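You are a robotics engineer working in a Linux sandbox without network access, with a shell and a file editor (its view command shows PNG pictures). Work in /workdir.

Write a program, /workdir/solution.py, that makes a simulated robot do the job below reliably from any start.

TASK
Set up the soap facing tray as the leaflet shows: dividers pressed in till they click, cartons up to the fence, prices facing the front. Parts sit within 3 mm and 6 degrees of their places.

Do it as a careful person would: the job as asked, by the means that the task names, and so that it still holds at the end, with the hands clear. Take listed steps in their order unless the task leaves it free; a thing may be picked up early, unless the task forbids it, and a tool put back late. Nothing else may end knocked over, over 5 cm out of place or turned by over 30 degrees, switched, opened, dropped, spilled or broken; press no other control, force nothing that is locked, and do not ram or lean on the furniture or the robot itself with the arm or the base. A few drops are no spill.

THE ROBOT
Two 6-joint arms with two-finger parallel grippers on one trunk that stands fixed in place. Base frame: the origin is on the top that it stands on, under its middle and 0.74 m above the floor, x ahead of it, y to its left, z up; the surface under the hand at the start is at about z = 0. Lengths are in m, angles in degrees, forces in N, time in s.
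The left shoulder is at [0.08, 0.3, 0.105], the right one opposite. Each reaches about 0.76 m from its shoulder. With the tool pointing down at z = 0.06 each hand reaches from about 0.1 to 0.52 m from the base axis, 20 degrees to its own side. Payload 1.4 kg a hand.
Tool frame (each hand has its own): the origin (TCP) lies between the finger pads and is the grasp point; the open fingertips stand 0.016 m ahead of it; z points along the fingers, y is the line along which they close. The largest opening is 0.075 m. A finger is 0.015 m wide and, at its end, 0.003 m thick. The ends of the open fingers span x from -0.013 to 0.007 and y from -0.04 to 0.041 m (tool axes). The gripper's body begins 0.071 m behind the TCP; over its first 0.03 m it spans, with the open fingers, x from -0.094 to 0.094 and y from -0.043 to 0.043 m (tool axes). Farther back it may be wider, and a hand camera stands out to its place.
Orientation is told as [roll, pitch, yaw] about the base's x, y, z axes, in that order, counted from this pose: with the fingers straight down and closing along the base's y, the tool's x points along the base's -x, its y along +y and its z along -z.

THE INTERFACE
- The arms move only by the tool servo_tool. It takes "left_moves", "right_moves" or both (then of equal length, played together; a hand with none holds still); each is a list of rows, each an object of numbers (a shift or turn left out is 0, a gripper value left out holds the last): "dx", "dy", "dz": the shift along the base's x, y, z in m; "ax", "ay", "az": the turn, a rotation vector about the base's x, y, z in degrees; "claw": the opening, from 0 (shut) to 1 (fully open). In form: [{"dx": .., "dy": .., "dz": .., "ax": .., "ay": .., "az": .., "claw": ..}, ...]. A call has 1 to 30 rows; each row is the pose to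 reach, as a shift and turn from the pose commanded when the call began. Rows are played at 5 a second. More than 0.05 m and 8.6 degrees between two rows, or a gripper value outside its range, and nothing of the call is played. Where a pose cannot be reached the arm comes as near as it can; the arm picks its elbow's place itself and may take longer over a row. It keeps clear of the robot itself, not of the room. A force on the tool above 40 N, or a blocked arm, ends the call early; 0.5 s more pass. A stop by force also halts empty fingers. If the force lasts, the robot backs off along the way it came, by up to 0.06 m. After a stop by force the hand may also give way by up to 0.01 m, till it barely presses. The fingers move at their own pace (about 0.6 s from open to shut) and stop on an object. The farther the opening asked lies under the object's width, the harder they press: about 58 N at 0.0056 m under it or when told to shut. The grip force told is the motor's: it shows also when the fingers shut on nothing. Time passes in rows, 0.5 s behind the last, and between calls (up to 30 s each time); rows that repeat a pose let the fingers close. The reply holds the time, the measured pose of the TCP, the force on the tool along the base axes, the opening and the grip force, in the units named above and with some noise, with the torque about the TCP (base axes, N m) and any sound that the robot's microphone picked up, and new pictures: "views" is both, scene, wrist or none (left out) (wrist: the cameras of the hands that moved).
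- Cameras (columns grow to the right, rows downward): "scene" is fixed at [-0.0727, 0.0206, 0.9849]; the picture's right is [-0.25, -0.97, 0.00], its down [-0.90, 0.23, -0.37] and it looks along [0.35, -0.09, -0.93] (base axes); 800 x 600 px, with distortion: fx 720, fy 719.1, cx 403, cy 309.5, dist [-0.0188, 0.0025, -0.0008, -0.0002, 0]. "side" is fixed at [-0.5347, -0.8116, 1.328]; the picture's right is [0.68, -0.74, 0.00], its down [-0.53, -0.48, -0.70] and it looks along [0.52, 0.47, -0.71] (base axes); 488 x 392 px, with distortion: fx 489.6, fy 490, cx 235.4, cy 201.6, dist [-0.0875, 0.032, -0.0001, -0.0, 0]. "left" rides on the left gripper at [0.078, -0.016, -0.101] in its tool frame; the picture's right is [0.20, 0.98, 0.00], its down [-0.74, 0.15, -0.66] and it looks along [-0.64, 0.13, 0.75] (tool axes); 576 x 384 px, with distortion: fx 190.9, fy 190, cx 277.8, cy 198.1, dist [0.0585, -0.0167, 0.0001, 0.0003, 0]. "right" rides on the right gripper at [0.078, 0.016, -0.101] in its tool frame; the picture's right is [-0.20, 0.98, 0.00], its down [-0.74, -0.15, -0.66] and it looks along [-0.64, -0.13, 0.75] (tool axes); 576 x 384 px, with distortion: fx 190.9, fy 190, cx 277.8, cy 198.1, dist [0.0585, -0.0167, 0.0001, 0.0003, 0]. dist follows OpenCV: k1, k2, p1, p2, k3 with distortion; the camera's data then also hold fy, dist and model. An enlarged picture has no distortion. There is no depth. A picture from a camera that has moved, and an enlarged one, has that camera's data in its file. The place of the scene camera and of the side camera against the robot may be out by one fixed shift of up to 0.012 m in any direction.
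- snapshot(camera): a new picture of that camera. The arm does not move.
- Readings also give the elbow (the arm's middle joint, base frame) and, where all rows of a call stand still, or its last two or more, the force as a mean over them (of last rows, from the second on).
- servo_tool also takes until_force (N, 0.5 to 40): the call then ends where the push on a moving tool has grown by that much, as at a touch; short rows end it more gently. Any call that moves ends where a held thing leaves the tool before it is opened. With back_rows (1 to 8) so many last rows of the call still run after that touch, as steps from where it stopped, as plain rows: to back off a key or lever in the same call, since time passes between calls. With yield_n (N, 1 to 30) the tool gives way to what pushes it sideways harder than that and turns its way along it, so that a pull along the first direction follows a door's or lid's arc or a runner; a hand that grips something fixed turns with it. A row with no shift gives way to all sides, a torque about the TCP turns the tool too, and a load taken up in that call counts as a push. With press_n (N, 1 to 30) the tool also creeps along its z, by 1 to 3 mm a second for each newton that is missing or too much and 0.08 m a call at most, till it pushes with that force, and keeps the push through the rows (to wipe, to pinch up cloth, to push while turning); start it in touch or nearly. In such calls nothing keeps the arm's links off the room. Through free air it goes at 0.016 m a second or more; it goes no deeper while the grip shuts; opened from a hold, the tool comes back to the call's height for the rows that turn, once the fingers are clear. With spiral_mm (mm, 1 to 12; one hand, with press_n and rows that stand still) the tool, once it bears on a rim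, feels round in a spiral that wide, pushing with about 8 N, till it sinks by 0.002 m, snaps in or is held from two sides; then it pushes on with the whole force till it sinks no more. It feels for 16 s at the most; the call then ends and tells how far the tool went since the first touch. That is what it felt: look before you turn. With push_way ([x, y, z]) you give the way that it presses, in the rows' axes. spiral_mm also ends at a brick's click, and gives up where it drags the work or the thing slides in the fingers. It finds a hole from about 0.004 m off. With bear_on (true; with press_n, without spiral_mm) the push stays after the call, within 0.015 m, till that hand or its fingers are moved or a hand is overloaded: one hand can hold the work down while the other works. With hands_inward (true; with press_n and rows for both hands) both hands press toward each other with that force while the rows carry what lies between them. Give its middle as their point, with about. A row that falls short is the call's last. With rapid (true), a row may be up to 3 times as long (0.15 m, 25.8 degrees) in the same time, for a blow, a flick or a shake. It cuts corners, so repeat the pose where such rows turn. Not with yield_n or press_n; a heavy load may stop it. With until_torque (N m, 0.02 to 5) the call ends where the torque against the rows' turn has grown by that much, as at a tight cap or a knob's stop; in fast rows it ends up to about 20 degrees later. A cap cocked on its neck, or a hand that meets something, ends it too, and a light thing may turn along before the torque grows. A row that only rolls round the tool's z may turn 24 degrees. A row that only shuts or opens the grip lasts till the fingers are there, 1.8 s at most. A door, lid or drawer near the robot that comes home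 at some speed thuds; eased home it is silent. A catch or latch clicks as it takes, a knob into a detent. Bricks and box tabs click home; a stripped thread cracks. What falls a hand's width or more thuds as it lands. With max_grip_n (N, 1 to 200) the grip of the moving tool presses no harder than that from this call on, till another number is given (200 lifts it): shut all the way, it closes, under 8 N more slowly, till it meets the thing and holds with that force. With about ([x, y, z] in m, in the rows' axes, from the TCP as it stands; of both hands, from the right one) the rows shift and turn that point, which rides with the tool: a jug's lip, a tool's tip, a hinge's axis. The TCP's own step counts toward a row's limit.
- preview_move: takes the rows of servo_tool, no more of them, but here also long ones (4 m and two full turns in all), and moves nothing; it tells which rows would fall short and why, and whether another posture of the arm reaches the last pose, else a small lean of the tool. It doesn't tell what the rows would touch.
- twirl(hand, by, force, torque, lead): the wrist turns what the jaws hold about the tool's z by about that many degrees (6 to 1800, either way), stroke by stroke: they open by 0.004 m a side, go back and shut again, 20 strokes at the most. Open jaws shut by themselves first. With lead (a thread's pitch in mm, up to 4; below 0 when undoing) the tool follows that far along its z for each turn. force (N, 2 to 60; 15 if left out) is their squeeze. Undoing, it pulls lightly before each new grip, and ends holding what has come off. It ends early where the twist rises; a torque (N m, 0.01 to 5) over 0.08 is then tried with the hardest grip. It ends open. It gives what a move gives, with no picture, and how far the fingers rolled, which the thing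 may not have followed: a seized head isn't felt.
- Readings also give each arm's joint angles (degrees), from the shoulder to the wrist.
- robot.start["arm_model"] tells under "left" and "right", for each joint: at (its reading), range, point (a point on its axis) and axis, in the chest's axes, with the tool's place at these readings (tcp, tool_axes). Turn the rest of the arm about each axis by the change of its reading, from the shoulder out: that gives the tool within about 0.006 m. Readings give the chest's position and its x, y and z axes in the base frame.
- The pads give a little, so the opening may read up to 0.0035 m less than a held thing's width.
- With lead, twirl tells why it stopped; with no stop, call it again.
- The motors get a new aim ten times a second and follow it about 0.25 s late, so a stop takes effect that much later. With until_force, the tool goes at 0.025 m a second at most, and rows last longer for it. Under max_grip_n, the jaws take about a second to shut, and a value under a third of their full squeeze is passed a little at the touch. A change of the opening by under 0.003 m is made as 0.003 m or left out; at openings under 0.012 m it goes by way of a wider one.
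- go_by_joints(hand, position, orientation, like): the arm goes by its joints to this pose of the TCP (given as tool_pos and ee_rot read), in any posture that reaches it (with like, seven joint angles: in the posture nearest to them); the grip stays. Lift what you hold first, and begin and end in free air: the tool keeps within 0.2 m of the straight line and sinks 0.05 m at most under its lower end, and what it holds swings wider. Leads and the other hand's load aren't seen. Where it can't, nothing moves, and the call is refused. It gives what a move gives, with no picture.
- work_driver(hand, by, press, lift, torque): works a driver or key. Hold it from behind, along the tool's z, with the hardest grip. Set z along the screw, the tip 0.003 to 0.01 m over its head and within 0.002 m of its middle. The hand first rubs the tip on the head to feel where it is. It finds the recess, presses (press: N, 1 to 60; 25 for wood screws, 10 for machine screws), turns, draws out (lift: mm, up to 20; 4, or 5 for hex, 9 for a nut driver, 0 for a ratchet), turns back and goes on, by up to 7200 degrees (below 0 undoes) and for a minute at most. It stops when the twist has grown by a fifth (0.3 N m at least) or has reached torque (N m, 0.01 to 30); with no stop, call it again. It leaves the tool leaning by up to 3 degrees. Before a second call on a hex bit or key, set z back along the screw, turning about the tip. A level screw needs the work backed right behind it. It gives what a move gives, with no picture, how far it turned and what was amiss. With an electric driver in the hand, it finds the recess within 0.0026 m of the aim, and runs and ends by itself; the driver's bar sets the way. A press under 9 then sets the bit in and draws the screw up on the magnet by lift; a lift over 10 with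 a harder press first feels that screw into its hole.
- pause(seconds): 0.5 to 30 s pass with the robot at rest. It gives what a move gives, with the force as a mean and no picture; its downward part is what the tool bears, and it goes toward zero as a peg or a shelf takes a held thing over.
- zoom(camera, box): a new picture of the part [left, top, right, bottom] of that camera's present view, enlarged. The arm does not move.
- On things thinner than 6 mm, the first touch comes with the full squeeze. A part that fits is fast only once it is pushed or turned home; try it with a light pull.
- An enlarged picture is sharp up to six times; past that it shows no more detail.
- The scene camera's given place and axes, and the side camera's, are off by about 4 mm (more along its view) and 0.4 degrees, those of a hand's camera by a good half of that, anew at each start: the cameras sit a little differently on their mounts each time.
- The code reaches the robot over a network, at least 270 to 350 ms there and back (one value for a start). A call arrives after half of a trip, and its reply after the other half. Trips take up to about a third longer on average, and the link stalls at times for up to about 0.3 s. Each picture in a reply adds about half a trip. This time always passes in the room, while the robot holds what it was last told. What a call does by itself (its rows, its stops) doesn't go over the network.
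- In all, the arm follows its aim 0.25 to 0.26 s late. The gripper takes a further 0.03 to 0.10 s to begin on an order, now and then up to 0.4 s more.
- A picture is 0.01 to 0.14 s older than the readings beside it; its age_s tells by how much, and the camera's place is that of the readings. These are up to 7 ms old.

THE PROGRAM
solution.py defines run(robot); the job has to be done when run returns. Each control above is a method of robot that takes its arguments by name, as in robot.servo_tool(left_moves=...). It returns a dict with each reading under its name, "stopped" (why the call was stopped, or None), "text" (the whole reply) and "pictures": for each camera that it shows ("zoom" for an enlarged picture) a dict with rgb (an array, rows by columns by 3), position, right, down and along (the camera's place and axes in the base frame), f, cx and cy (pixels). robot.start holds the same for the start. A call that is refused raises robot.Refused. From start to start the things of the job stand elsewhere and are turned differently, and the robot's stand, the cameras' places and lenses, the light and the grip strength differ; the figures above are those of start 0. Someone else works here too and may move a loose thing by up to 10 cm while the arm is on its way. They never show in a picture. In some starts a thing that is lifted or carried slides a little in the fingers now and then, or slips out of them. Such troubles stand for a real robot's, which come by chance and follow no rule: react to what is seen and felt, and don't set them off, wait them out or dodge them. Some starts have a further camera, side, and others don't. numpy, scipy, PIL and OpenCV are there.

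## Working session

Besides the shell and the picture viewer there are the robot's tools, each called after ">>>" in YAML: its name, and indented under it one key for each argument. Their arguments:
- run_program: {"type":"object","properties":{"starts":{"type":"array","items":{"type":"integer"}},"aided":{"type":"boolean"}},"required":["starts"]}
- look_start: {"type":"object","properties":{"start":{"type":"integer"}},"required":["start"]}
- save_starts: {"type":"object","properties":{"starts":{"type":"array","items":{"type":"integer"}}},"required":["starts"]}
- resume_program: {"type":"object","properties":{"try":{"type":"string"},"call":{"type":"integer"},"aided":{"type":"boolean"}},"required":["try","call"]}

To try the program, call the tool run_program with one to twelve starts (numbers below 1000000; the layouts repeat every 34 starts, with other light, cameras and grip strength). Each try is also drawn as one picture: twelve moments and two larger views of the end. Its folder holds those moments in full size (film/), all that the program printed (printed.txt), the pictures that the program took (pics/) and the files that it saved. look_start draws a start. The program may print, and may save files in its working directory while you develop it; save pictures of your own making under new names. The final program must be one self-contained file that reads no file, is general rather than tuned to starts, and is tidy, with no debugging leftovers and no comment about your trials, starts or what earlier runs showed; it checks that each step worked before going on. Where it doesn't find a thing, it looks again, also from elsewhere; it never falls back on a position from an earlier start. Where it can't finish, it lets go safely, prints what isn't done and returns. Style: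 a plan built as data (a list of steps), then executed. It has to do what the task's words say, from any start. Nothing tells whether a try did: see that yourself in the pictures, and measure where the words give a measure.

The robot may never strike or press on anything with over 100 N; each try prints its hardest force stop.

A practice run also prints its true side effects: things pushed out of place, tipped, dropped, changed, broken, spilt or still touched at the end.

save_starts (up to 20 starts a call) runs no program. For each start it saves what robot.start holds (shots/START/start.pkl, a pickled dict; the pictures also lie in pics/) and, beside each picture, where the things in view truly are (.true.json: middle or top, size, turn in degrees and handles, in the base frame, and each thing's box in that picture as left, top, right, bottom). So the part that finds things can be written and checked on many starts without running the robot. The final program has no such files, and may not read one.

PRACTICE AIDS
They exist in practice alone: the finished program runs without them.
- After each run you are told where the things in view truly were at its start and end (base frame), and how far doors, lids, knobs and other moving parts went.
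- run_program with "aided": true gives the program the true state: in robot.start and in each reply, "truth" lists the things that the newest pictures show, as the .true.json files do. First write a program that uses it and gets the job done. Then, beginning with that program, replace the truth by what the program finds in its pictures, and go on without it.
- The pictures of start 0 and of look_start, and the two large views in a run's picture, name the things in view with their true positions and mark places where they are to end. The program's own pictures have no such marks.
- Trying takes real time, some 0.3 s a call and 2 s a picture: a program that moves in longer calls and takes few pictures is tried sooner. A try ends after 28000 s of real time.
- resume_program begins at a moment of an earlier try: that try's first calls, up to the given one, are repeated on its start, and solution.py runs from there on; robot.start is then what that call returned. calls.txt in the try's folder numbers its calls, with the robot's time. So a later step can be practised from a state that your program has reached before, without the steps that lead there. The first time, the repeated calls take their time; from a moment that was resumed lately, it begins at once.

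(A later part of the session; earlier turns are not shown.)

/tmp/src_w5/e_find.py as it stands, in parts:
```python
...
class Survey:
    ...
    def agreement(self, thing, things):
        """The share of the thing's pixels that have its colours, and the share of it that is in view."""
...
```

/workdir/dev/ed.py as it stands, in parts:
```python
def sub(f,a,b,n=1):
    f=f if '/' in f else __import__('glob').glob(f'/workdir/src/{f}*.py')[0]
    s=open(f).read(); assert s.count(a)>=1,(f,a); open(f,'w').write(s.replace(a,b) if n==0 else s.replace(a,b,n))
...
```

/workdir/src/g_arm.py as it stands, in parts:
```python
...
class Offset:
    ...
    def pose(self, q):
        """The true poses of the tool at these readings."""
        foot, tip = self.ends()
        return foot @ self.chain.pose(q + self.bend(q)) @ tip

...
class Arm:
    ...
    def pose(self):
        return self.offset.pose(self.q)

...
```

```bash
cd /workdir && cat src/g_arm.py src/h_room.py
```

```text
# ---------------------------------------------------------------- the arms

class Trouble(Exception):
    """A step did not go as planned; the things have to be looked at again."""


class Offset:
    """A Kalman filter for how the tool truly lies against its reading.

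    Its states: the joints' offsets, their sag, a shift and turn of the foot, a shift in the tool,
    and a further offset of each joint that holds only near the last posture."""

    SPREAD = np.r_[[1.3 * DEG] * 6, [0.6 * DEG] * 4, [6 * MM] * 3, [0.3 * DEG] * 3, [1.2 * MM] * 3, [0.22 * DEG] * 6]

    def __init__(self, chain, q):
        self.chain, self.last = chain, q
        self.state, self.cover = np.zeros(len(self.SPREAD)), np.diag(self.SPREAD ** 2)

    def weight(self, q):
        """How much of its greatest load each of the four middle joints bears."""
        T, points, axes = self.chain.forward(q)
        lever = cross(T[..., None, :3, 3] - 0.1 * T[..., None, :3, 2] - points[..., 1:5, :], -Z)
        return (lever * axes[..., 1:5, :]).sum(-1) / (0.4, 0.3, 0.1, 0.1)

    def nearness(self, q):
        return np.exp(-((q - self.last) ** 2).sum(-1, keepdims=True))

    def bend(self, q):
        bend = self.state[:6] + self.nearness(q) * self.state[-6:]
        bend[..., 1:5] += self.weight(q) * self.state[6:10]
        return bend

    def ends(self):
        foot = shift(*self.chain.points[0])
        return moved(foot, self.state[10:16]) @ inv(foot), shift(*self.state[16:19])

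    def pose(self, q):
        """The true poses of the tool at these readings."""
        foot, tip = self.ends()
        return foot @ self.chain.pose(q + self.bend(q)) @ tip

    def joints(self, T):
        """The readings that put the tool at these true poses."""
        foot, tip = self.ends()
        q = self.chain.solve(inv(foot) @ T @ inv(tip))
        return q - self.bend(q - self.bend(q))

    def basis(self, q):
        T, J = self.pose(q), self.chain.jacobian(q + self.bend(q))
        foot = np.r_[cross(np.eye(3), T[:3, 3] - self.chain.points[0]).T, np.eye(3)]
        return np.c_[J, J[:, 1:5] * self.weight(q), np.eye(6, 3), foot, np.r_[T[:3, :3], np.zeros((3, 3))], J]

    def expect(self, q):
        """Moves the filter to this posture; gives the covariance of the tool's pose there."""
        fade = np.r_[np.ones(len(self.SPREAD) - 6), np.repeat(self.nearness(q), 6)]
        fresh = (1 - fade ** 2) * self.SPREAD ** 2
        fresh[-6:] += (0.08 * DEG) ** 2
        self.state, self.cover, self.last = self.state * fade, self.cover * np.outer(fade, fade) + np.diag(fresh), q
        return self.basis(q) @ self.cover @ self.basis(q).T

    def learn(self, T, cover):
        """Takes in the tool's pose as a picture showed it, with the covariance that was left."""
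        H = self.basis(self.last)
        before = H @ self.cover @ H.T
        gain = self.cover @ H.T @ np.linalg.inv(before)
        for _ in range(2):
            self.state = self.state + gain @ gap(self.pose(self.last), T)
        self.cover = self.cover - gain @ (before - cover) @ gain.T


class Arm:
    """Moves one arm. Its joints stick, so each is commanded ahead of its goal by a lead that is learnt on the way."""

    STIFFNESS = np.array([80, 80, 80, 10, 10, 10.0])
    SCATTER = np.array([0.1, 0.15, 0.22, 0.12, 0.1, 0.1]) * DEG
    CHOICES = np.array([[k >> j & 1 for j in range(6)] for k in range(64)], bool)
    FULL = 0.075

    def __init__(self, call, start, side):
        self.call, self.side, self.sign = call, side, 1 if side == "left" else -1
        self.chain = Chain(start, side)
        self.read(start)
        self.camera = Camera(call, side, start["pictures"][side], self.locate)
        self.mount = self.given_mount = inv(self.chain.pose(self.q)) @ self.camera.whole.given
        self.offset = Offset(self.chain, self.q)
        self.aim, self.in_step, self.parked = self.q, False, False
        self.ahead = np.array([0.3, 0.65, 1.0, 0.35, 0.35, 0.45]) * DEG
        self.behind = np.array([-0.3, -1.3, -0.6, -0.75, -0.35, -0.45]) * DEG
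        self.load, self.leg, self.shut = None, None, False
        self.grip = self.first_grip = np.eye(4)

    def read(self, reply):
        if f"{self.side}_tool_pos" in reply:
            turned = Rotation.from_euler("xyz", reply[f"{self.side}_ee_rot"], degrees=True).as_matrix()
            self.q = self.chain.solve(frame(turned @ TOOL_DOWN, reply[f"{self.side}_tool_pos"]))
            self.opening, self.squeeze = reply[f"{self.side}_gripper_width"], reply[f"{self.side}_grip_force"]
            self.force, self.torque = (np.array(reply[f"{self.side}_{name}"]) for name in ("contact_force", "torque"))

    def locate(self, view):
        """The hand camera's true pose. A picture brings a fresh reading of the arm with it."""
        if view:
            self.q = self.chain.solve(view.given @ inv(self.given_mount))
        return self.pose @ self.mount

    @property
    def pose(self):
        return self.offset.pose(self.q)

    @property
    def has_lost(self):
        """Whether the load has left the fingers: they are slack then, or shut on nothing."""
        return bool(self.load) and (self.squeeze < 4 or self.opening < 0.35 * self.leg.width)

    def joints(self, T):
        q = self.offset.joints(T)
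        return q, self.chain.margin(q)

    def body(self, q=None, opening=None):
        """The hand and the arm's links as things."""
        q = self.q if q is None else q
        hand = hand_shape(self.sign, round((self.opening if opening is None else opening) / MM))
        return [Thing("hand", self.offset.pose(q), hand), Thing("arm", np.eye(4), arm_shape(self.chain, q))]

    def jump(self, q):
        """Goes to a posture by the robot's own way, after which the commanded pose is known exactly."""
        T = self.chain.pose(q)
        angles = Rotation.from_matrix(T[:3, :3] @ TOOL_DOWN).as_euler("xyz", degrees=True)
        like = np.zeros(7)
        like[self.chain.used] = q / DEG
        self.call("go_by_joints", hand=self.side, position=T[:3, 3].tolist(), orientation=angles.tolist(), like=like.tolist())
        self.aim, self.in_step, self.parked = q, True, False

    def play(self, aims, opening=None, **options):
        """Commands these postures, with further rows wherever one would be too long."""
        path = [self.aim]
        for q in np.clip(aims, self.chain.lo + 0.003, self.chain.hi - 0.003):
            d = gap(self.chain.pose(path[-1]), self.chain.pose(q))
            path += list(np.linspace(path[-1], q, 2 + int(max(norm(d[:3]) / 0.045, norm(d[3:]) / (7.6 * DEG))))[1:])
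        for first in range(1, len(path), 30):
            origin, rows = self.chain.pose(self.aim), []
            for T in self.chain.pose(np.array(path[first:first + 30])):
                d = gap(origin, T)
                rows.append(dict(zip(("dx", "dy", "dz", "ax", "ay", "az"), np.r_[d[:3], d[3:] / DEG].tolist())))
                if opening is not None:
                    rows[-1]["claw"] = float(np.clip(opening / self.FULL, 0, 1))
            self.shut = self.shut if opening is None else opening == 0
            reply = self.call("servo_tool", **{f"{self.side}_moves": rows}, **options)
            self.aim, self.parked = path[first:first + 30][-1], False
            if reply["stopped"]:
                self.aim, self.in_step = self.q, False
                raise Trouble(f"the {self.side} arm was stopped: {reply['stopped']}")

    def spaced(self, path, step):
        """Postures along a path, at most `step` apart at the tool and closer at both ends."""
        path = np.vstack([self.q, path])
        poses = self.chain.pose(path)
        steps = [gap(a, b) for a, b in zip(poses, poses[1:])]
        along = np.r_[0, np.cumsum([max(norm(d[:3]), 0.25 * norm(d[3:]), 1e-7) for d in steps])]
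        count = int(along[-1] / step) + 1
        pace = np.minimum(np.minimum(np.arange(count + 2) + 1, count + 2 - np.arange(count + 2)), 2) if count > 1 else np.ones(1)
        marks = along[-1] * np.cumsum(pace) / pace.sum()
        return np.array([np.interp(marks, along, joint) for joint in path.T]).T

    def lead(self, way):
        """The lead of each joint for going up or down; one that is to stay is held in the middle of its play."""
        return np.where(way > 0, self.ahead, np.where(way < 0, self.behind, (self.ahead + self.behind) / 2))

    def follow(self, path, step=0.03, free=True, opening=None):
        """Runs along a path of postures. In free air it also learns the leads."""
        began, stands, way, aims = self.q, self.q, np.zeros(6), []
        for q in self.spaced(path, step):
            due = np.abs(q - stands) > 0.04 * DEG
            way, stands = np.where(due, np.sign(q - stands), way), np.where(due, q, stands)
            aims.append(stands + self.lead(way))
        self.play(aims + aims[-1:], opening)
        if free and np.abs(stands - self.q).max() > 2.5 * DEG:
            self.in_step = False
        elif free:
            self.learn_leads(way, stands - self.q, norm(self.q - began))

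    def learn_leads(self, way, short, distance):
        """A joint that ended short of its goal needs more lead that way; after a long move, the other lead shifts too."""
        surprise, shared = 0.6 * np.clip(short, -DEG, DEG) * np.abs(way), 0.6 * min(1.0, distance / 0.3)
        self.ahead = self.ahead + surprise * np.where(way > 0, 1, shared)
        self.behind = np.minimum(self.behind + surprise * np.where(way > 0, shared, 1), self.ahead - 0.1 * DEG)

    def line(self, T, step=0.008, free=True, opening=None):
        """Takes the tool straight to a true pose."""
        here = self.pose
        d = gap(here, T)
        count = int(max(norm(d[:3]) / 0.01, norm(d[3:]) / (3 * DEG))) + 1
        path, margin = self.joints(np.array([moved(here, d * (k + 1) / count) for k in range(count)]))
        if margin.min() < -1.5 * DEG:
            raise Trouble(f"the {self.side} arm cannot keep a straight line there")
        self.follow(path, step, free, opening)

    def misses(self, T, keys, weights, drop=False):
        """How far points on the tool are from their places at pose T, and how each joint moves them.

        With `drop`, it is what will be left of that once the shoulder alone has done its best."""
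        here, J = self.pose, self.chain.jacobian(self.q)
        miss = ((apply(T, keys) - apply(here, keys)) * weights).ravel()
        A = ((J[:3].T + cross(J[3:].T, (keys @ here[:3, :3].T)[:, None])).swapaxes(1, 2) * weights[..., None]).reshape(-1, 6)
        rest = np.eye(len(miss)) - drop * np.outer(unit(A[:, 1]), unit(A[:, 1]))
        return rest @ miss, rest @ A

    def trim(self, T, keys, weights, enough, most=6, drop=False, free=True):
        """Short steps, each by as few joints as will do, until the points are near enough. Gives the miss that is left.

        Before a drop, only the joints that move finely are used. In touch, a joint that stays behind is sent farther."""
        lag = np.zeros(6)
        for count in range(most + 1):
            miss, A = self.misses(T, keys, weights, drop)
            plans = []
            for used in self.CHOICES[~self.CHOICES[:, 1:3].any(1)] if drop else self.CHOICES:
                B = A * used
                step = np.linalg.solve(B.T @ B + 3e-5 * np.eye(6), B.T @ miss)
                plans.append((norm(miss - B @ step) ** 2 + norm(B * self.SCATTER * (0.5 if drop else 1)) ** 2, len(plans), step))
            _, choice, step = min(plans)
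            trace('   trim', drop, round(np.abs(miss).max() * 1000, 2), np.round(step / DEG, 2), np.round(self.q / DEG, 2))  #DBG
            if not choice or np.abs(miss).max() < enough or count == most:
                return np.abs(miss).max()
            goal, lag = self.q + step, lag * (lag * step > 0)
            self.follow([goal + lag], 0.004, free)
            lag = np.clip(lag + 0.6 * (goal - self.q), -DEG, DEG) * (step != 0) * (not free)

    def dropped(self, q, height):
        """The posture with the tool lower by the shoulder alone, which is the way that strays least from what is foreseen."""
        return q - np.eye(6)[1] * height / self.chain.jacobian(q)[2, 1]

    def drop(self, height):
        self.follow([self.dropped(self.q, height)], 0.003, free=height < 0)

    def over(self, T, height):
        """The pose from which a drop by that height ends at pose T."""
        return self.offset.pose(self.dropped(self.joints(T)[0], -height))

    def push(self, force, torque=(0, 0, 0), rest=None):
        """Pushes straight down, with a torque about the tool's point, by commanding the joints on from where they rest."""
        goal = (self.aim if rest is None else rest) + self.chain.jacobian(self.q).T @ np.r_[-Z * force, torque] / self.STIFFNESS
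        self.play([*np.linspace(self.aim, goal, 4)[1:], goal])

    def relax(self):
        """Takes the push off every joint."""
        for _ in range(3):
            goal = self.q + self.lead(np.zeros(6))
            far = np.abs(goal - self.aim).max() > 1.5 * DEG
            self.play(np.linspace(self.aim, goal, 2 + 2 * far)[1:])
            if not far:
                break

    def set_fingers(self, opening, **options):
        self.play([self.aim] * 2, opening, **options)

# ---------------------------------------------------------------- room to move

def skin(solids, spacing):
    """Points all over the solids' faces, their corners among them."""
    points = []
    for s in solids:
        for triangle in s.corners[ConvexHull(s.corners).simplices]:
            n = int(2 * np.linalg.norm(triangle - np.roll(triangle, 1, 0), axis=1).max() / spacing) + 1
            points.append(np.array([(i, j, n - i - j) for i in range(n + 1) for j in range(n + 1 - i)]) @ triangle / n)
    points = np.vstack(points)
    return np.vstack([s.corners for s in solids] + [points[np.unique(np.floor(points / spacing), axis=0, return_index=True)[1]]])


@lru_cache(maxsize=None)
def hand_skin(sign, opening_mm):
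    """Points on the hand, and the room that each needs: the farther from the fingertips, the more."""
    solids = hand_shape(sign, opening_mm).solids
    points = np.vstack([skin(solids[k:6:3], s * MM) for k, s in enumerate((4.5, 8, 12))] + [skin(solids[6:], 22 * MM)])
    return points, 0.05 * np.hypot(points[:, 0], points[:, 2] - 0.016) - 0.3 * MM


@lru_cache(maxsize=None)
def part_skin(name):
    return skin(SHAPES[name].solids, 9 * MM)


def clearances(points, things, limit):
    """How far each point is from the nearest thing (somewhat less off its corners), up to the limit."""
    flat = points.reshape(-1, 3)
    x, y, z = np.ascontiguousarray(flat.T)
    nearest, lo, hi = np.full(len(flat), limit), np.array([x.min(), y.min(), z.min()]), np.array([x.max(), y.max(), z.max()])
    for thing in things:
        corners = thing.corners
        a, b = corners.min(0) - limit, corners.max(0) + limit
        if (a > hi).any() or (b < lo).any():
            continue
        near = np.flatnonzero((z < b[2]) & (x > a[0]) & (x < b[0]) & (y > a[1]) & (y < b[1]))
        local = np.ascontiguousarray(apply(inv(thing.pose), flat[near]).T)
        for s in thing.shape.solids if len(near) else ():
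            a, b = s.corners.min(0) - limit, s.corners.max(0) + limit
            some = np.flatnonzero((local[0] > a[0]) & (local[0] < b[0]) & (local[1] > a[1]) & (local[1] < b[1]) & (local[2] < b[2]))
            away = (s.planes[:, :3] @ local[:, some] + s.planes[:, 3:]).max(0)
            nearest[near[some]] = np.minimum(nearest[near[some]], away)
    return nearest.reshape(points.shape[:-1])


def placed(poses, points):
    """The points at each of the poses."""
    return points @ poses[..., :3, :3].swapaxes(-1, -2) + poses[..., None, :3, 3]


def slack(poses, points, need, things, limit=0.02, table=True):
    """For each pose: the least room that the points have beyond their need."""
    if not poses.size:
        return np.zeros(poses.shape[:-2])
    points = placed(poses, points)
    room = clearances(points, things, limit + need.max())
    return np.minimum(((np.minimum(room, points[..., 2] + 6 * MM - np.minimum(5 * need, 6 * MM).clip(0)) if table else room) - need).min(-1), limit)


FIXTURES = [Thing("fixtures", np.eye(4), Shape([s])) for s in (
    link_solid(0.01 * Z, Z, 0.055), box(770, 900, -900, 900, 0, 600, "unknown"),
    *(link_solid(np.array([0.06, y, 0]), np.array([0.06, y, 0.11]), 0.052) for y in (-0.3, 0.3)))]


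class Mover:
    """Finds ways through free air for one hand, with its load, among things."""

    HIGH = 0.105
    WIDE = 0.015

    def __init__(self, arm, things, opening, load=None, grip=None):
        self.arm, self.things = arm, things + FIXTURES
        self.points, self.need = hand_skin(arm.sign, round(opening / MM))
        if load:
            held = apply(grip, part_skin(load.name))
            self.points, self.need = np.vstack([self.points, held]), np.r_[self.need, np.full(len(held), 2 * MM)]
        self.tall = [t for t in things if t.name in ("leaflet", "hand", "arm")] + FIXTURES[:2]

    def room(self, q):
        """The least room that the hand, its load and the forearm have at each posture."""
        _, joints, _ = self.arm.chain.forward(q)
        forearm = joints[:, 2, None] + np.linspace(0.3, 1, 5)[:, None] * (joints[:, 3] - joints[:, 2])[:, None]
        hand = slack(self.arm.offset.pose(q), self.points, self.need, self.things, self.WIDE)
        return np.minimum(hand, clearances(forearm, self.tall, 0.08).min(1) - 0.055)

    def is_clear(self, *postures, spare=1.5 * MM):
        """Whether the way by these postures is free. Near its ends it may be as narrow as they are."""
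        path = [postures[0]]
        for q in postures[1:]:
            path += list(np.linspace(path[-1], q, 3 + int(np.abs(q - path[-1]).max() / (3 * DEG)))[1:])
        path = np.array(path)
        along = np.r_[0, np.cumsum(np.linalg.norm(np.diff(self.arm.chain.pose(path)[:, :3, 3], axis=0), axis=1))]
        ends = self.room(path[[0, -1]]) - spare
        wanted = np.minimum((ends + 0.1 * (np.c_[along, along[-1] - along] - 0.02).clip(0)).min(1), 0.8 * self.WIDE - spare)
        return all((self.room(path[k::4]) >= wanted[k::4]).all() for k in (2, 0, 1, 3) if k < len(path))

    def raised(self, q, extra=0.0):
        """A posture over this one that is high enough to travel from, and has a free way to it; or None."""
        T = self.arm.offset.pose(q)
        out = unit((T[:3, 3] - self.arm.chain.points[0]) * (1, 1, 0))
        options = sorted((lean / 12 + abs(back) / 0.025, lean, back) for lean in range(0, 61, 6) for back in (0, 0.025, 0.05, 0.1, -0.04))
        poses = np.array([moved(T, np.r_[-back * out, cross(out, Z) * lean * DEG]) for _, lean, back in options])
        poses[:, 2, 3] += np.maximum(self.HIGH + extra - placed(poses, self.points)[..., 2].min(1), 0)
        postures, margin = self.arm.joints(poses)
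        fair = postures[margin > 2 * DEG][:12]
        return next((p for p, room in zip(fair, self.room(fair)) if room > 0.008 and self.is_clear(q, p)), None) if len(fair) else None

    def way(self, start, end):
        """Postures that lead from one high posture to another."""
        if self.is_clear(start, end):
            return [end]
        rng = np.random.default_rng(0)
        spread = np.array([0.15, 0.3, 0.25, 0.3, 0.25, 0.4]) * np.linspace(0.3, 1.6, 90)[:, None]
        for shares in ((0.5,), (0.15, 0.85)):
            vias = start + np.multiply.outer(shares, end - start)[None] + (rng.normal(size=(90, 6)) * spread - spread * (0, 0.7, 0, 0, 0, 0))[:, None]
            vias = np.clip(vias, self.arm.chain.least + 0.05, self.arm.chain.most - 0.05)
            for via in vias[self.room(vias.reshape(-1, 6)).reshape(90, -1).min(1) >= 0.9 * self.WIDE]:
                if self.is_clear(start, *via, end):
                    return [*via, end]
        raise Trouble(f"the {self.arm.side} arm finds no free way")
```

```bash
cd /workdir && cat src/i_plan.py; cat dev/t_find.py dev/sum.sh dev/ed.py dev/fake.py
```

```text
# ---------------------------------------------------------------- choosing grasps

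# Ways to hold a part, in its own axes: the box that is held (mm), the way the fingers close, the way they come in
# (and whether also from the other side), how deep they reach (mm), the places across (mm), and a price.
PLATE, BAR = ((-2, -46, -23), (2, 46, 23)), ((-120, -2, -12.5), (120, 2, 12.5))
PADDLE, LIP = ((-21, 52, -19.3), (21, 57, 27)), ((-13, -57, -27), (13, -50, -16.7))
BLOCK, CLIP = ((-25, -15, -36), (25, 15, 36)), ((-24, -5.2, -15.25), (24, 5.2, 15.25))
HOLDS = {
    "divider": [(PLATE, X, -Z, False, 25, (0, -24, 24), 0), (PLATE, X, Y, True, 24, (0,), 0.5), (PLATE, Z, X, True, 3.7, (0, -22, 22), 0.5)],
    "fence": [(BAR, Y, Z, True, 14, (0, -12, 12, -60, 60), 0), (BAR, Z, Y, True, 3.7, (0, -50, 50), 0.5)],
    "sled": [(PADDLE, X, -Z, False, 22, (0,), 0), (PADDLE, Y, -Z, False, 22, (0,), 0.2), (PADDLE, Y, X, True, 22, (6,), 0.5),
             (PADDLE, X, Y, True, 4.5, (0, 10), 1), (LIP, X, -Z, False, 9.5, (0,), 2.5)],
    "carton": [(BLOCK, X, Z, True, 24, (0,), 0), (BLOCK, Y, Z, True, 24, (0,), 0.1),
               (BLOCK, X, Y, True, 22, (0, -18, 18), 0.2), (BLOCK, Y, X, True, 24, (0, -18, 18), 0.2)],
    "ticket": [(CLIP, X, Y, True, 8.8, (0, -6, 6), 0), (CLIP, Y, -Z, False, 14, (0,), 0), (CLIP, X, -Z, False, 14, (0,), 0.4),
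               (CLIP, Z, Y, True, 8.8, (0, -12, 12), 0.4)]}
FINGER_OUTLINE = np.array([[5.5, 0, 16], [-6, 0, 16], [-26, 0, -8]]) * MM

# The turns that leave a part looking the same; the ways in which it can be set down on the table; and the slots that take it.
ALIKE = {"divider": HALF_TURNS[:1], "fence": HALF_TURNS, "carton": HALF_TURNS[:1], "sled": [], "ticket": []}
STABLE = {"divider": [], "fence": [], "carton": [UPRIGHT], "sled": [UPRIGHT], "ticket": [ON_BACK]}
SLOTS = {"divider": [("tray", (x, 3.4, 33)) for x in SOCKETS] + [("rack", (x, 0, 33)) for x in RACK_SLOTS],
         "fence": [("stand", (0, 0, 22.5))]}
NO_ROUTE = np.inf, None


@lru_cache(maxsize=None)
def grasps(kind):
    """All grasps of a kind of part: the tool's pose in its frame, the width held, the depth and the price."""
    found = []
    for span, close, inward, either, depth, places, price in HOLDS[kind]:
        lo, hi = np.array(span) * MM
        for way in (inward, -inward)[:1 + either]:
            across, face = np.abs(cross(close, way)), (lo + hi) / 2 - way * (hi - lo) / 2
            for place, lean, y in product(places, np.arange(-50, 51, 10) * DEG, (close, -close)):
                z = rot(close * lean) @ way
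                R = np.array([cross(y, z), y, z]).T
                sunk = depth * MM - (FINGER_OUTLINE @ R.T @ way).max()
                at = face + across * place * MM + way * sunk + across * (z @ across) / (z @ way) * (sunk - depth * MM / 2)
                found.append((frame(R, at), (hi - lo) @ close, depth * MM, price + 0.008 * abs(place)))
    return found


class Leg:
    """One hand's share in moving a part: its grasp, how it takes the part, and where it brings it."""

    def __init__(self, arm, part, tool, width, depth):
        self.arm, self.part, self.tool, self.width, self.depth = arm, part, tool, width, depth
        self.gap = self.rise_in = self.rise_out = self.to = self.holder = None
        self.is_last = self.in_place = False


def opened(width, gap):
    return float(np.clip(width + 2 * gap, 0.012, Arm.FULL))


def cheapest(*routes):
    return min(routes, key=lambda route: route[0], default=NO_ROUTE)


def is_near(pose, seat):
    """Whether a part stands in its seat but for a small shift or turn."""
    d = gap(seat, pose)
    return norm(d[:2]) < 0.012 and abs(d[2]) < 0.002 and norm(d[3:]) < 10 * DEG


class Planner:
    """Finds how to get a part to its goal: in one hand, from hand to hand, or by way of a place to set it down.

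    A route is a price and the legs to go next."""

    GAPS, RELEASE = (0.009, 0.0055), 0.0035

    def __init__(self, arms, things, clutter, tried, part, goal):
        self.arms, self.clutter, self.tried, self.part = arms, clutter, tried, part
        self.things = [t for t in things if t is not part]
        held = [(inv(arm.grip), arm.leg.width, arm.leg.depth, 0) for arm in arms if arm.load is part]
        self.tools, self.widths, self.depths, self.prices = (np.array(column) for column in zip(*grasps(part.kind), *held))
        self.goals = [goal] + [goal @ T for T in ALIKE[part.kind]]
        self.held, self.in_place = bool(held), not held and any(is_near(part.pose, g) for g in self.goals)
        self.rise_in, self.rise_out = (0.04, 0.04) if self.in_place else (self.rise(part.pose), self.rise(goal))

    def variant(self, part, goal, without=()):
        return Planner(self.arms, [t for t in self.things if t not in without], self.clutter, self.tried, part, goal)

    def rise(self, pose):
        """How far the part has to go straight up from a pose to be clear of its neighbours."""
        heights = np.arange(0.03, 0.121, 0.006)
        tight = clearances(placed(lifted(pose, heights), part_skin(self.part.name)), self.things, 0.015).min(1) < 0.0135
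        return heights[min(np.flatnonzero(tight).max(initial=-1) + 1, len(heights) - 1)]

    def stand(self, arm, pose, rise, gap, among=True):
        """The price of each grasp for coming straight down on the part at a pose; infinite where it cannot be done."""
        prices, tools = np.full(len(self.tools), np.inf), pose @ self.tools
        some = np.flatnonzero((tools[:, 2, 2] < -np.cos(56 * DEG)) & (np.abs(tools[:, 2, 1]) < 0.42) & among)
        if not len(some):
            return prices
        path = lifted(tools[some], np.linspace(0, rise, 4))
        margin = arm.joints(path[:, ::3])[1].min(1)
        for width in set(self.widths[some]):
            alike = (self.widths[some] == width) & (margin > 2.5 * DEG)
            points, need = hand_skin(arm.sign, round(opened(width, gap) / MM))
            own = slack(path[alike], points, need, [Thing(self.part.name, pose)], 0.006, False).min(1, initial=1)
            room = slack(path[alike], points, need, self.things + FIXTURES, 0.006).min(1, initial=1)
            room = np.minimum(room, np.where((some[alike] == len(self.tools) - 1) & self.held, 1, own))
            lean = np.arccos(np.clip(-tools[some[alike], 2, 2], -1, 1))
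            price = (0.3 * (lean / (30 * DEG)) ** 2 + 1.5 * np.exp(-margin[alike] / (5 * DEG)) + 1.5 * np.exp(-room / (1.5 * MM))
                     + self.clutter.price(placed(path[alike, 0], points[::5])))
            prices[some[alike]] = np.where(room > -0.3 * MM, price, np.inf)
        return prices

    def failed(self, arm, pose):
        """What each grasp costs more for being like one that has failed this hand at that place."""
        extra = np.zeros(len(self.tools))
        for other, kind, tool in self.tried:
            if other is arm and kind == self.part.kind:
                off = pose @ self.tools - tool
                extra += 1.2 * np.exp(-np.abs(off[:, :3, :3]).sum((1, 2)) ** 2 - (off[:, :3, 3] ** 2).sum(1) / 0.03 ** 2)
        return extra

    @cached_property
    def takes(self):
        """For each arm, gap and grasp: the price of taking the part where it is."""
        if self.held:
            return {arm: np.where((np.arange(len(self.tools)) == len(self.tools) - 1) & (arm.load is self.part), 0, np.inf)[None]
                    for arm in self.arms}
        return {arm: np.array([self.stand(arm, self.part.pose, self.rise_in, gap) + 0.5 * k for k, gap in enumerate(self.GAPS)])
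                + self.prices + self.failed(arm, self.part.pose) for arm in self.arms}

    @cached_property
    def puts(self):
        """For each arm, goal and grasp: the price of putting the part there."""
        return {arm: np.array([self.stand(arm, goal, self.rise_out, self.RELEASE) + self.failed(arm, goal)
                               + (np.inf if self.in_place and not is_near(self.part.pose, goal) else 0) for goal in self.goals])
                for arm in self.arms}

    def leg(self, arm, number):
        return Leg(arm, self.part, self.tools[number], self.widths[number], self.depths[number])

    def first_leg(self, arm, number):
        leg = self.leg(arm, number)
        leg.gap, leg.rise_in = self.GAPS[self.takes[arm][:, number].argmin()], self.rise_in
        return leg

    def has_way_out(self, leg, pose, rise):
        """Whether the hand can get up from over the part at this pose, without the part and with it."""
        q = leg.arm.joints(moved(pose @ leg.tool, Z * rise))[0]
        movers = (Mover(leg.arm, self.things + [Thing(self.part.name, pose)], opened(leg.width, self.RELEASE)),
                  Mover(leg.arm, self.things, leg.width, self.part, inv(leg.tool)))
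        return all(mover.raised(q) is not None for mover in movers[:2 - self.in_place])

    def can_start(self, leg):
        return self.held or self.has_way_out(leg, self.part.pose, self.rise_in)

    def ends_at_goal(self, leg, number):
        leg.to, leg.rise_out = self.goals[self.puts[leg.arm][:, number].argmin()], self.rise_out
        leg.holder, leg.is_last = next(t for t in self.things if t.name == "tray"), True
        return self.has_way_out(leg, leg.to, leg.rise_out)

    @cached_property
    def direct(self):
        options = sorted((price, k, number) for k, arm in enumerate(self.arms)
                         for number, price in enumerate(self.takes[arm].min(0) + self.puts[arm].min(0)) if price < np.inf)
        for price, k, number in options[:8]:
            leg = self.first_leg(self.arms[k], number)
            leg.in_place = self.in_place
            if self.can_start(leg) and self.ends_at_goal(leg, number):
                return price, [leg]
        return NO_ROUTE

    # -- by way of a place to set the part down

    def free_poses(self, rests, towards):
        """Ways to set the part on the table with room round it: for each turn, the best few places well apart."""
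        spots = np.mgrid[0.13:0.52:0.015, -0.45:0.46:0.015, 0:1].reshape(3, -1).T
        room = np.minimum(clearances(spots + 0.004 * Z, self.things + FIXTURES, 0.05), self.clutter.distance(spots))
        spots, poses = spots[room > 0.026], []
        for rest, yaw in product(resting(self.part.name, *rests) if len(spots) else (), np.arange(0, 360, 30) * DEG):
            pose = turn(Z, yaw) @ rest
            points = spots[:, None] + apply(pose, part_skin(self.part.name)[::3]) * (1, 1, 0) + 0.004 * Z
            room = np.minimum(clearances(points, self.things + FIXTURES, 0.04), self.clutter.distance(points)).min(1)
            worth = np.where(room > 0.014, room - 0.08 * np.linalg.norm(spots[:, :2] - towards, axis=1), -np.inf)
            for _ in range(5):
                if worth.max() > -np.inf:
                    poses.append(moved(pose, spots[worth.argmax()]))
                    worth[np.linalg.norm(spots - spots[worth.argmax()], axis=1) < 0.09] = -np.inf
        return poses

    def free_slots(self):
        """The poses that the part can have in empty slots, each with its holder."""
        slots = [(holder.pose @ shift(*np.array(at) * MM), holder) for name, at in SLOTS.get(self.part.kind, ())
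                 for holder in self.things if holder.name == name]
        taken = np.array([t.place for t in self.things + [self.part] if t.name == self.part.name] + [self.goals[0][:3, 3]])
        return [(pose @ T, holder) for pose, holder in slots if np.linalg.norm(taken - pose[:3, 3], axis=1).min() > 0.015
                for T in [UPRIGHT] + ALIKE[self.part.kind]]

    def set_downs(self, places):
        """For each place that a hand can bring the part to: the price and the leg."""
        takes, routes = [self.takes[arm].min(0) for arm in self.arms], []
        for pose, holder in places:
            prices = np.array([p + self.failed(arm, pose) + self.stand(arm, pose, 0.036, self.RELEASE, p < p.min() + 1.5)
                               for arm, p in zip(self.arms, takes)])
            if prices.min() < np.inf:
                k, number = np.unravel_index(prices.argmin(), prices.shape)
                leg = self.first_leg(self.arms[k], number)
                leg.to, leg.holder = pose, holder
                routes.append((prices.min() + 1.5, [leg]))
        return routes

    def can_set_down(self, leg):
        leg.rise_out = self.rise(leg.to)
        return self.can_start(leg) and self.has_way_out(leg, leg.to, leg.rise_out)

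    @cached_property
    def stations(self):
        poses = self.free_poses(STABLE[self.part.kind], (0.28, self.goals[0][1, 3] / 2))
        return self.set_downs([(pose, None) for pose in poses] + self.free_slots())

    def by_station(self, then):
        """Sets the part down, so that it can go on from there "direct" or "hand_to_hand"."""
        def outlook(pose):
            puts = [self.puts[arm].min(0) for arm in self.arms]
            if then == "direct":
                return min((p + self.prices + self.stand(arm, pose, 0.036, self.GAPS[0], p < p.min() + 0.8)).min() for arm, p in zip(self.arms, puts))
            return min((self.prices + self.stand(arm, pose, 0.036, self.GAPS[0], (self.prices < 0.01) & (p.min() < np.inf))).min() + p.min()
                       for arm, p in zip(self.arms, puts[::-1]))

        best = NO_ROUTE
        options = sorted((price + outlook(legs[0].to), k) for k, (price, legs) in enumerate(self.stations))
        for hope, k in options[:8]:
            price, legs = self.stations[k]
            if hope + (0.3 if then == "direct" else 2.5) < best[0] and self.can_set_down(legs[0]):
                best = cheapest(best, (price + getattr(self.variant(Thing(self.part.name, legs[0].to), self.goals[0]), then)[0], legs))
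        return best

    def aside(self, rests, avoid=()):
        """Sets the part down anywhere that is well away from some places."""
        places = [(pose, None) for pose in self.free_poses(rests, self.part.place[:2])] + self.free_slots()
        routes = self.set_downs([(pose, holder) for pose, holder in places if all(norm(pose[:2, 3] - p[:2]) > 0.15 for p in avoid)])
        return next((route for route in sorted(routes, key=lambda route: route[0])[:12] if self.can_set_down(route[1][0])), NO_ROUTE)

    def put_away(self):
        """Frees the hand: sets its load down as it usually rests or, failing that, on a side that it can stand on."""
        route = self.aside(STABLE[self.part.kind])
        return route if route[1] else self.aside(SIX_SIDES)

    # -- from hand to hand

    def pair_room(self, giver, a, taker, b):
        """The least room between the two hands, while one comes in and the other backs off."""
        steps = np.array([shift(0, 0, -d) for d in (0, 0.012, 0.025, 0.045)])
        giving, taking = (round(opened(self.widths[k], 0.006) / MM) for k in (a, b))
        rooms = [slack(self.tools[k] @ steps, *hand_skin(arm.sign, opening), [Thing("hand", self.tools[j], hand_shape(other.sign, span))], 0.012, False)
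                 for arm, k, opening, other, j, span in ((taker, b, taking, giver, a, round(self.widths[a] / MM)),
                                                         (giver, a, giving, taker, b, round(self.widths[b] / MM)))]
        return np.min(rooms)

    def meeting(self, giving, taking):
        """The part's pose in the air at which both hands hold it most easily, and its price."""
        rng, best = np.random.default_rng(0), None
        for spread in (None, 0.25, 0.1):
            if spread is None:
                poses = np.tile(np.eye(4), (5000, 1, 1))
                poses[:, :3, :3] = Rotation.from_quat(rng.normal(size=(5000, 4))).as_matrix()
                poses[:, :3, 3] = rng.uniform((0.2, -0.15, 0.11), (0.4, 0.15, 0.22), (5000, 3))
            else:
                poses = np.array([moved(pose, rng.normal(size=6) * spread * (0.1, 0.1, 0.1, 1, 1, 1)) for pose in best for _ in range(100)] + list(best))
            prices = 5 * np.abs(poses[:, 2, 3] - 0.13)
            for leg in (giving, taking):
                q, margin = leg.arm.joints(np.stack([poses @ leg.tool, poses @ leg.tool @ shift(0, 0, -0.05)]))
                margin = margin.min(0)
                prices += np.exp(-(margin - 6 * DEG).clip(-0.5) / (8 * DEG)) + 0.2 * (q[0, :, 4] - np.pi / 2) ** 2 + 0.15 * q[0, :, 3] ** 2
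            order = np.argsort(prices)[:25]
            poses, prices = poses[order], prices[order]
            for leg in (giving, taking):
                tools = poses @ leg.tool
                mover = Mover(leg.arm, self.things, leg.width, self.part, inv(leg.tool))
                low = placed(tools, mover.points)[..., 2].min(1)
                prices += 60 * (mover.HIGH - low).clip(0) + 200 * (mover.WIDE - mover.room(leg.arm.joints(tools)[0]))
            best = poses[np.argsort(prices)[:5]]
        giver = giving.arm.body(giving.arm.joints(best[0] @ giving.tool)[0], giving.width)
        q, margin = taking.arm.joints(best[0] @ taking.tool @ shift(0, 0, -0.05))
        apart = Mover(taking.arm, giver, taking.width).room(q[None])[0]
        return best[0], prices.min() if apart > 0.008 and margin > 3 * DEG else np.inf

    @cached_property
    def hand_to_hand(self):
        options = []
        for giver, taker in (self.arms, self.arms[::-1]):
            takes, puts = self.takes[giver].min(0), self.puts[taker].min(0) + self.prices
            pairs = sorted((takes[a] + puts[b], a, b) for a in np.argsort(takes)[:60] for b in np.argsort(puts)[:60]
                           if takes[a] + puts[b] < np.inf and self.tools[a, :3, 2] @ self.tools[b, :3, 2] < np.cos(65 * DEG))
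            for price, a, b in pairs[:120]:
                room = self.pair_room(giver, a, taker, b)
                if room > 0:
                    options.append((price + 2 * np.exp(-room / (3 * MM)) + 1.5, len(options), giver, a, taker, b))
        best, failures = NO_ROUTE, {}
        for price, _, giver, a, taker, b in sorted(options):
            kin = (giver, *np.sign(np.rint(self.tools[[a, b], :3, 1])).ravel())
            if price + 0.5 > best[0] or failures.get(kin, 0) >= 3:
                continue
            failures[kin] = failures.get(kin, 0) + 1
            giving, taking = self.first_leg(giver, a), self.leg(taker, b)
            giving.to, extra = self.meeting(giving, taking)
            if price + extra < best[0] and extra < 4 and self.can_start(giving) and self.ends_at_goal(taking, b):
                best = price + extra, [giving, taking]
        return best

    # -- the choice

    def best(self):
        """The simplest route that is good enough, or else the cheapest."""
        best = self.direct
        for other, enough in ((lambda: self.by_station("direct"), 3.5), (lambda: self.hand_to_hand, 4.5),
                              (lambda: self.by_station("hand_to_hand"), 6.5)):
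            if best[0] > enough and not self.in_place:
                best = cheapest(best, other())
        return best

    def make_room(self, loose):
        """Moves a loose neighbour that keeps the hands from the part."""
        near = sorted((t for t in loose if t in self.things and norm(t.place - self.part.place) < 0.15), key=lambda t: norm(t.place - self.part.place))
        for count in (1, 2, 3):
            options = []
            for group in combinations(near[:4], count):
                freed = self.variant(self.part, self.goals[0], group)
                options.append((min(prices.min() for prices in freed.takes.values()), len(options), freed, group))
            for hope, _, freed, group in sorted(options)[:2]:
                price = freed.best()[0] if hope < 2 else np.inf
                for thing in group if price < np.inf else ():
                    around = Planner(self.arms, self.things + [self.part], self.clutter, self.tried, thing, moved(thing.pose, Z))
                    extra, legs = around.aside(STABLE[thing.kind], [self.part.place])
                    if legs:
                        return price + count * extra, legs
        return NO_ROUTE

    def route(self, loose):
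        best = self.best()
        if best[0] > 6.5 and not self.held:
            best = cheapest(best, self.make_room(loose))
        return self.put_away() if best[0] == np.inf and self.held else best
from fake import *
def blockers(c):
    B=[]
    for h,cy in (('left',-16),('right',16)):
        ch=Chain(c.start,h); q,T=c.D[h]
        B+=[Thing('arm',np.eye(4),arm_shape(ch,q)),Thing('hand',T,Shape(body_solids(cy,.075)+[s for k in SIDES for s in finger_solids(k,.075,1)]))]
    return B
out=[]
for s in map(int,sys.argv[1:]):
    c=FakeCam(s); given=View(c.scene).given
    cam=Camera(lambda n,**a:getattr(c,n)(**a),'scene',c.scene,lambda v:given)
    v=cam.shot(); B=blockers(c); W=World(); t0=time.time(); S=W.search(cam,v,B); dt=time.time()-t0
    T=true_things(truth(s)); off=np.median([min((u.place-t.place for u in W.named(t.name)),key=norm) for t in T if W.named(t.name)],0)
    msg=''
    for t in T:
        k=[u for u in W.named(t.name) if norm(u.place-off-t.place)<.014]
        if not k: msg+=f' MISS {t.name}({S.agreement(t,B)[1]:.1f})'
        else:
            a=wrap(heading(k[0].pose[:,0])-heading(t.pose[:,0]))/DEG
            if t.kind not in('sled','tray','ticket'): a=(a+90)%180-90
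            if abs(a)>3: msg+=f' YAW {t.name} {a:.0f}'
    for u in W.things:
        if u.name not in('divider','rack','rail','stand','leaflet') and not [t for t in T if t.name==u.name and norm(u.place-off-t.place)<.014]: msg+=f' FALSE {u.name}'
    msg+=''.join(' no '+g[0] for g in GROUPS if not W.named(g[0]))
    print(s,f'{dt:.0f}s',c.zooms,msg,flush=True)
    im=overlay(v,W.things+B,W.things); im[~S.open]=im[~S.open]*.75; out.append(im)
mont(out[:6],'/workdir/v/a.png',min(3,len(out)),1 if len(out)==1 else .66)
for n in sorted({n for n,_ in SCORES}): print(n,np.round(sorted(s[0] for m,s in SCORES if m==n and s)[:4],2),end='; ')
print()
#!/bin/bash
# short account of runs: dev/sum.sh 015
cd /workdir/runs
for d in $1*; do echo "## $d  $(tail -1 $d/trace.txt | cut -d']' -f1)] steps $(grep -c ===== $d/trace.txt) drops $(grep -c dropped $d/trace.txt) press $(grep -c press $d/trace.txt) rests $(grep -c rests $d/trace.txt) $(grep ===== $d/trace.txt | tail -1 | awk '{print $NF}')s"
grep -E 'TROUBLE|SLID|FAILED|STOP|FORGET|inspect|in place|thud' $d/trace.txt | cut -c1-${2:-150} | head -${3:-14}; grep -E 'Not done|Giving|Error' $d/printed.txt | head -3; done
def sub(f,a,b,n=1):
    f=f if '/' in f else __import__('glob').glob(f'/workdir/src/{f}*.py')[0]
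    s=open(f).read(); assert s.count(a)>=1,(f,a); open(f,'w').write(s.replace(a,b) if n==0 else s.replace(a,b,n))
def between(f,a,b,new):
    """replace from the start of a up to (not including) b"""
    f=f if '/' in f else __import__('glob').glob(f'/workdir/src/{f}*.py')[0]
    s=open(f).read(); i=s.index(a); j=len(s) if b is None else s.index(b,i+1); open(f,'w').write(s[:i]+new+s[j:])
"""Offline stand-in for the scene camera, from the saved tiles."""
from lib import *
def dec(p): return {**p,'rgb':cv2.imdecode(p['rgb'],1)}
class FakeCam:
    def __init__(s,n):
        D=s.D=pickle.load(open(f'/workdir/parked/{n}.pkl','rb')); s.scene=dec(D['scene']); s.zooms=0
        s.start={**D['start'],'pictures':{c:dec(p) for c,p in D['start']['pictures'].items()}}
        v=View(s.scene); s.k=k=3.2; s.big=cv2.resize(v.rgb,None,fx=k,fy=k,interpolation=cv2.INTER_CUBIC); s.f=v.f*k; s.c=(v.c+.5)*k-.5
        for p in D['tiles']:
            t=View(dec(p)); r=s.f/t.f; M=np.array([[r,0,s.c[0]-r*t.c[0]],[0,r,s.c[1]-r*t.c[1]]])
            w=cv2.warpAffine(t.rgb,M,s.big.shape[1::-1],flags=cv2.INTER_CUBIC); m=np.zeros(t.rgb.shape[:2],np.uint8); m[20:-20,20:-20]=1
            m=cv2.warpAffine(m,M,s.big.shape[1::-1],flags=cv2.INTER_NEAREST)>0; s.big[m]=w[m]
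    def snapshot(s,camera): return {'pictures':{'scene':s.scene},'stopped':None}
    def zoom(s,camera,box):
        s.zooms+=1; l,t,r,b=box; z=800/(r-l); p={k:v for k,v in s.scene.items() if k not in('dist','fy')}
        p['f']=s.scene['f']*z; p['cx']=(s.scene['cx']+.5-l)*z-.5; p['cy']=(s.scene['cy']+.5-t)*z-.5; q=p['f']/s.f
        p['rgb']=cv2.warpAffine(s.big,np.array([[q,0,p['cx']-q*s.c[0]],[0,q,p['cy']-q*s.c[1]]]),(800,int((b-t)*z)),flags=cv2.INTER_CUBIC)
        return {'pictures':{'zoom':p},'stopped':None}
```

```bash
cd /workdir && ls parked | tr '\n' ' '; export OMP_NUM_THREADS=1; python - <<'E'
import sys; sys.path.insert(0,'dev')
from ed import *
sub('/workdir/dev/t_find.py',"f' MISS {t.name}({S.agreement(t,B)[1]:.1f})'","f' MISS {t.name}'")
sub('/workdir/dev/t_find.py',"    msg+=''.join(' no '","    msg+=''.join(f' ASTRAY {u.name} {np.round(u.pose[2,:3],2)}' for u in W.things if u.astray)\n    msg+=''.join(' no '")
E
cd dev; L=$(ls ../parked | sed 's/.pkl//' | sort -n); A=$(echo $L | tr ' ' '\n' | awk 'NR%2==1'); B=$(echo $L | tr ' ' '\n' | awk 'NR%2==0'); (time python t_find.py $A > /tmp/fa.txt 2>&1) & python t_find.py $B > /tmp/fb.txt 2>&1; wait; cat /tmp/fa.txt /tmp/fb.txt
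```

```text
0.pkl 1.pkl 10.pkl 13.pkl 15.pkl 2.pkl 25.pkl 3.pkl 33.pkl 4.pkl 5.pkl 6.pkl 7.pkl 8.pkl w0.pkl w1.pkl w10.pkl w11.pkl w12.pkl w13.pkl w14.pkl w15.pkl w16.pkl w17.pkl w18.pkl w19.pkl w2.pkl w20.pkl w21.pkl w22.pkl w23.pkl w24.pkl w25.pkl w26.pkl w27.pkl w28.pkl w29.pkl w3.pkl w30.pkl w31.pkl w32.pkl w33.pkl w4.pkl w5.pkl w6.pkl w7.pkl w8.pkl w9.pkl 0 10s 11 
Traceback (most recent call last):
  File "/workdir/dev/t_find.py", line 9, in <module>
    for s in map(int,sys.argv[1:]):
             ~~~^^^^^^^^^^^^^^^^^^
ValueError: invalid literal for int() with base 10: 'w1'
Traceback (most recent call last):
  File "/workdir/dev/t_find.py", line 9, in <module>
    for s in map(int,sys.argv[1:]):
             ~~~^^^^^^^^^^^^^^^^^^
ValueError: invalid literal for int() with base 10: 'w0'
real	0m11.551s
user	0m11.503s
sys	0m0.171s
```

```bash
cd /workdir/dev; export OMP_NUM_THREADS=1; (time python t_find.py 0 1 2 3 4 5 6 > /tmp/fa.txt 2>&1) & python t_find.py 7 8 10 13 15 25 33 > /tmp/fb.txt 2>&1; wait; cat /tmp/fa.txt /tmp/fb.txt; cat worlds.py truth.py
```

```text
0 11s 11 
1 11s 9 
2 10s 10  no rail
3 11s 10 
4 11s 12 
5 10s 12  MISS sled
6 11s 9 
green carton [1.18 1.19 1.23 1.26]; green ticket [1.15 1.28 1.28 1.29]; pink carton [1.16 1.2  1.23 1.25]; pink ticket [0.9  1.07 1.2  1.24]; rack [1.02 1.15 1.2  1.33]; rail [0.65 0.98 1.03 1.22]; sled [1.25 1.29 1.37 1.37]; stand [1.48 1.57 1.6  1.61]; tray [1.25 1.26 1.45 1.73]; yellow carton [1.18 1.22 1.26 1.26]; yellow ticket [1.24 1.25 1.29 1.29]; 
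7 10s 9 
8 10s 8 
10 11s 10 
13 12s 13 
15 13s 9 
25 11s 9 
33 9s 10 
green carton [1.07 1.07 1.26 1.28]; green ticket [0.93 1.2  1.25 1.3 ]; pink carton [1.19 1.21 1.25 1.27]; pink ticket [1.13 1.24 1.3  1.31]; rack [0.91 1.   1.21 1.32]; rail [0.84 1.09 1.1  1.14]; sled [1.26 1.31 1.32 1.34]; stand [1.05 1.6  1.63 1.64]; tray [1.28 1.36 1.48 1.58]; yellow carton [1.02 1.21 1.25 1.32]; yellow ticket [1.12 1.16 1.16 1.31]; 
"""Worlds for all layouts: found things shifted onto the truth, missing ones from the truth."""
from fake import *
class Plain(FakeCam):
    def __init__(s,n):
        s.start=start(n); s.scene=s.start['pictures']['scene']; s.zooms=0
        v=View(s.scene); s.big,s.f,s.c=v.rgb,v.f,v.c
for s in map(int,sys.argv[1:]):
    import os
    c=FakeCam(s) if os.path.exists(f'/workdir/parked/{s}.pkl') else Plain(s); given=View(c.scene).given
    arms=[Arm(None,c.start,h) for h in('left','right')]
    if hasattr(c,'D'):
        for a in arms: a.q=c.D[a.side][0]
    B=[t for a in arms for t in a.body()]
    cam=Camera(lambda n,**a:getattr(c,n)(**a),'scene',c.scene,lambda v:given); W=World(); S=W.search(cam,cam.shot(),B)
    T=true_things(truth(s)); off=np.median([min((u.place-t.place for u in W.named(t.name)),key=norm) for t in T if W.named(t.name)],0)
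    out=[(t.name,t.pose) for t in T if t.name!='divider']+[(t.name,moved(t.pose,-off*(1,1,0))) for t in W.things if t.name in('divider','rack','rail','stand','leaflet')]
    pickle.dump((out,Clutter(S).__dict__ if hasattr(c,'D') else None),open(f'/workdir/parked/w{s}.pkl','wb')); print(s,len(out),end='; ',flush=True)
import json,glob,pickle,numpy as np
def truth(s):
    T=[]
    for f in sorted(glob.glob(f'/workdir/shots/{s}/pics/*.true.json')):
        for t in json.load(open(f))['things']:
            if not any(u['name']==t['name'] and u['centre']==t['centre'] for u in T): T.append(t)
    return T
def start(s): return pickle.load(open(f'/workdir/shots/{s}/start.pkl','rb'))
real	1m22.331s
user	1m21.161s
sys	0m0.385s
```

```bash
cd /workdir/dev; export OMP_NUM_THREADS=1; python t_find.py 2 | cut -c1-200 | head -30
```

```text
leaflet 0.85 [85. 20. 30.]
tray [1.75 1.44]
stand [1.48]
rack [1.42]
rail [0.65 0.65]
blue [('sled', 1.57), ('sled', 1.57), ('sled', 1.48), ('sled', 1.47)]
    [('sled', 1.44, 0.91), ('sled', 1.43, 0.91), ('sled', 1.38, 0.82), ('sled', 1.29, 0.89)]
blue [('sled', 1.47), ('sled', 1.47), ('sled', 1.47), ('sled', 1.47)]
    [('sled', 1.29, 0.89), ('sled', 1.27, 0.89), ('sled', 1.45, 0.9), ('sled', 1.44, 0.9)]
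blue [('sled', 1.47), ('sled', 1.47), ('sled', 1.12), ('sled', 1.12)]
    [('sled', 1.29, 0.89), ('sled', 1.27, 0.89)]
pink [('carton', 1.5), ('carton', 1.43), ('ticket', 1.17), ('ticket', 1.17)]
    [('carton', 1.41, 0.8), ('carton', 1.46, 0.8)]
pink [('carton', 1.5), ('ticket', 1.17), ('ticket', 1.17), ('carton', 1.04)]
    [('carton', 1.41, 0.8)]
pink [('ticket', 1.17), ('ticket', 1.17), ('ticket', 0.51)]
    [('ticket', 1.38, 0.66), ('ticket', 1.37, 0.66)]
green [('carton', 1.38), ('carton', 1.31), ('carton', 1.31), ('ticket', 1.13)]
    [('carton', 1.29, 0.76), ('carton', 1.23, 0.82), ('carton', 1.22, 0.81), ('ticket', 1.28, 0.64)]
green [('carton', 1.31), ('carton', 1.31), ('ticket', 1.13), ('ticket', 1.12)]
    [('carton', 1.23, 0.82), ('carton', 1.22, 0.81), ('ticket', 1.28, 0.64), ('ticket', 1.26, 0.62)]
green [('carton', 1.31), ('carton', 1.31)]
    [('carton', 1.23, 0.82), ('carton', 1.22, 0.81)]
yellow [('carton', 1.27), ('carton', 1.22), ('ticket', 1.1), ('ticket', 1.1)]
    [('carton', 1.18, 0.78), ('carton', 1.28, 0.77), ('ticket', 1.35, 0.65), ('ticket', 1.35, 0.65)]
yellow [('carton', 1.27), ('carton', 1.22), ('carton', 0.73), ('carton', 0.44)]
    [('carton', 1.18, 0.78), ('carton', 1.28, 0.77)]
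yellow [('carton', 1.27), ('carton', 0.73), ('carton', 0.44), ('carton', 0.26)]
    [('carton', 1.18, 0.78)]
2 10s 10  no rail
```

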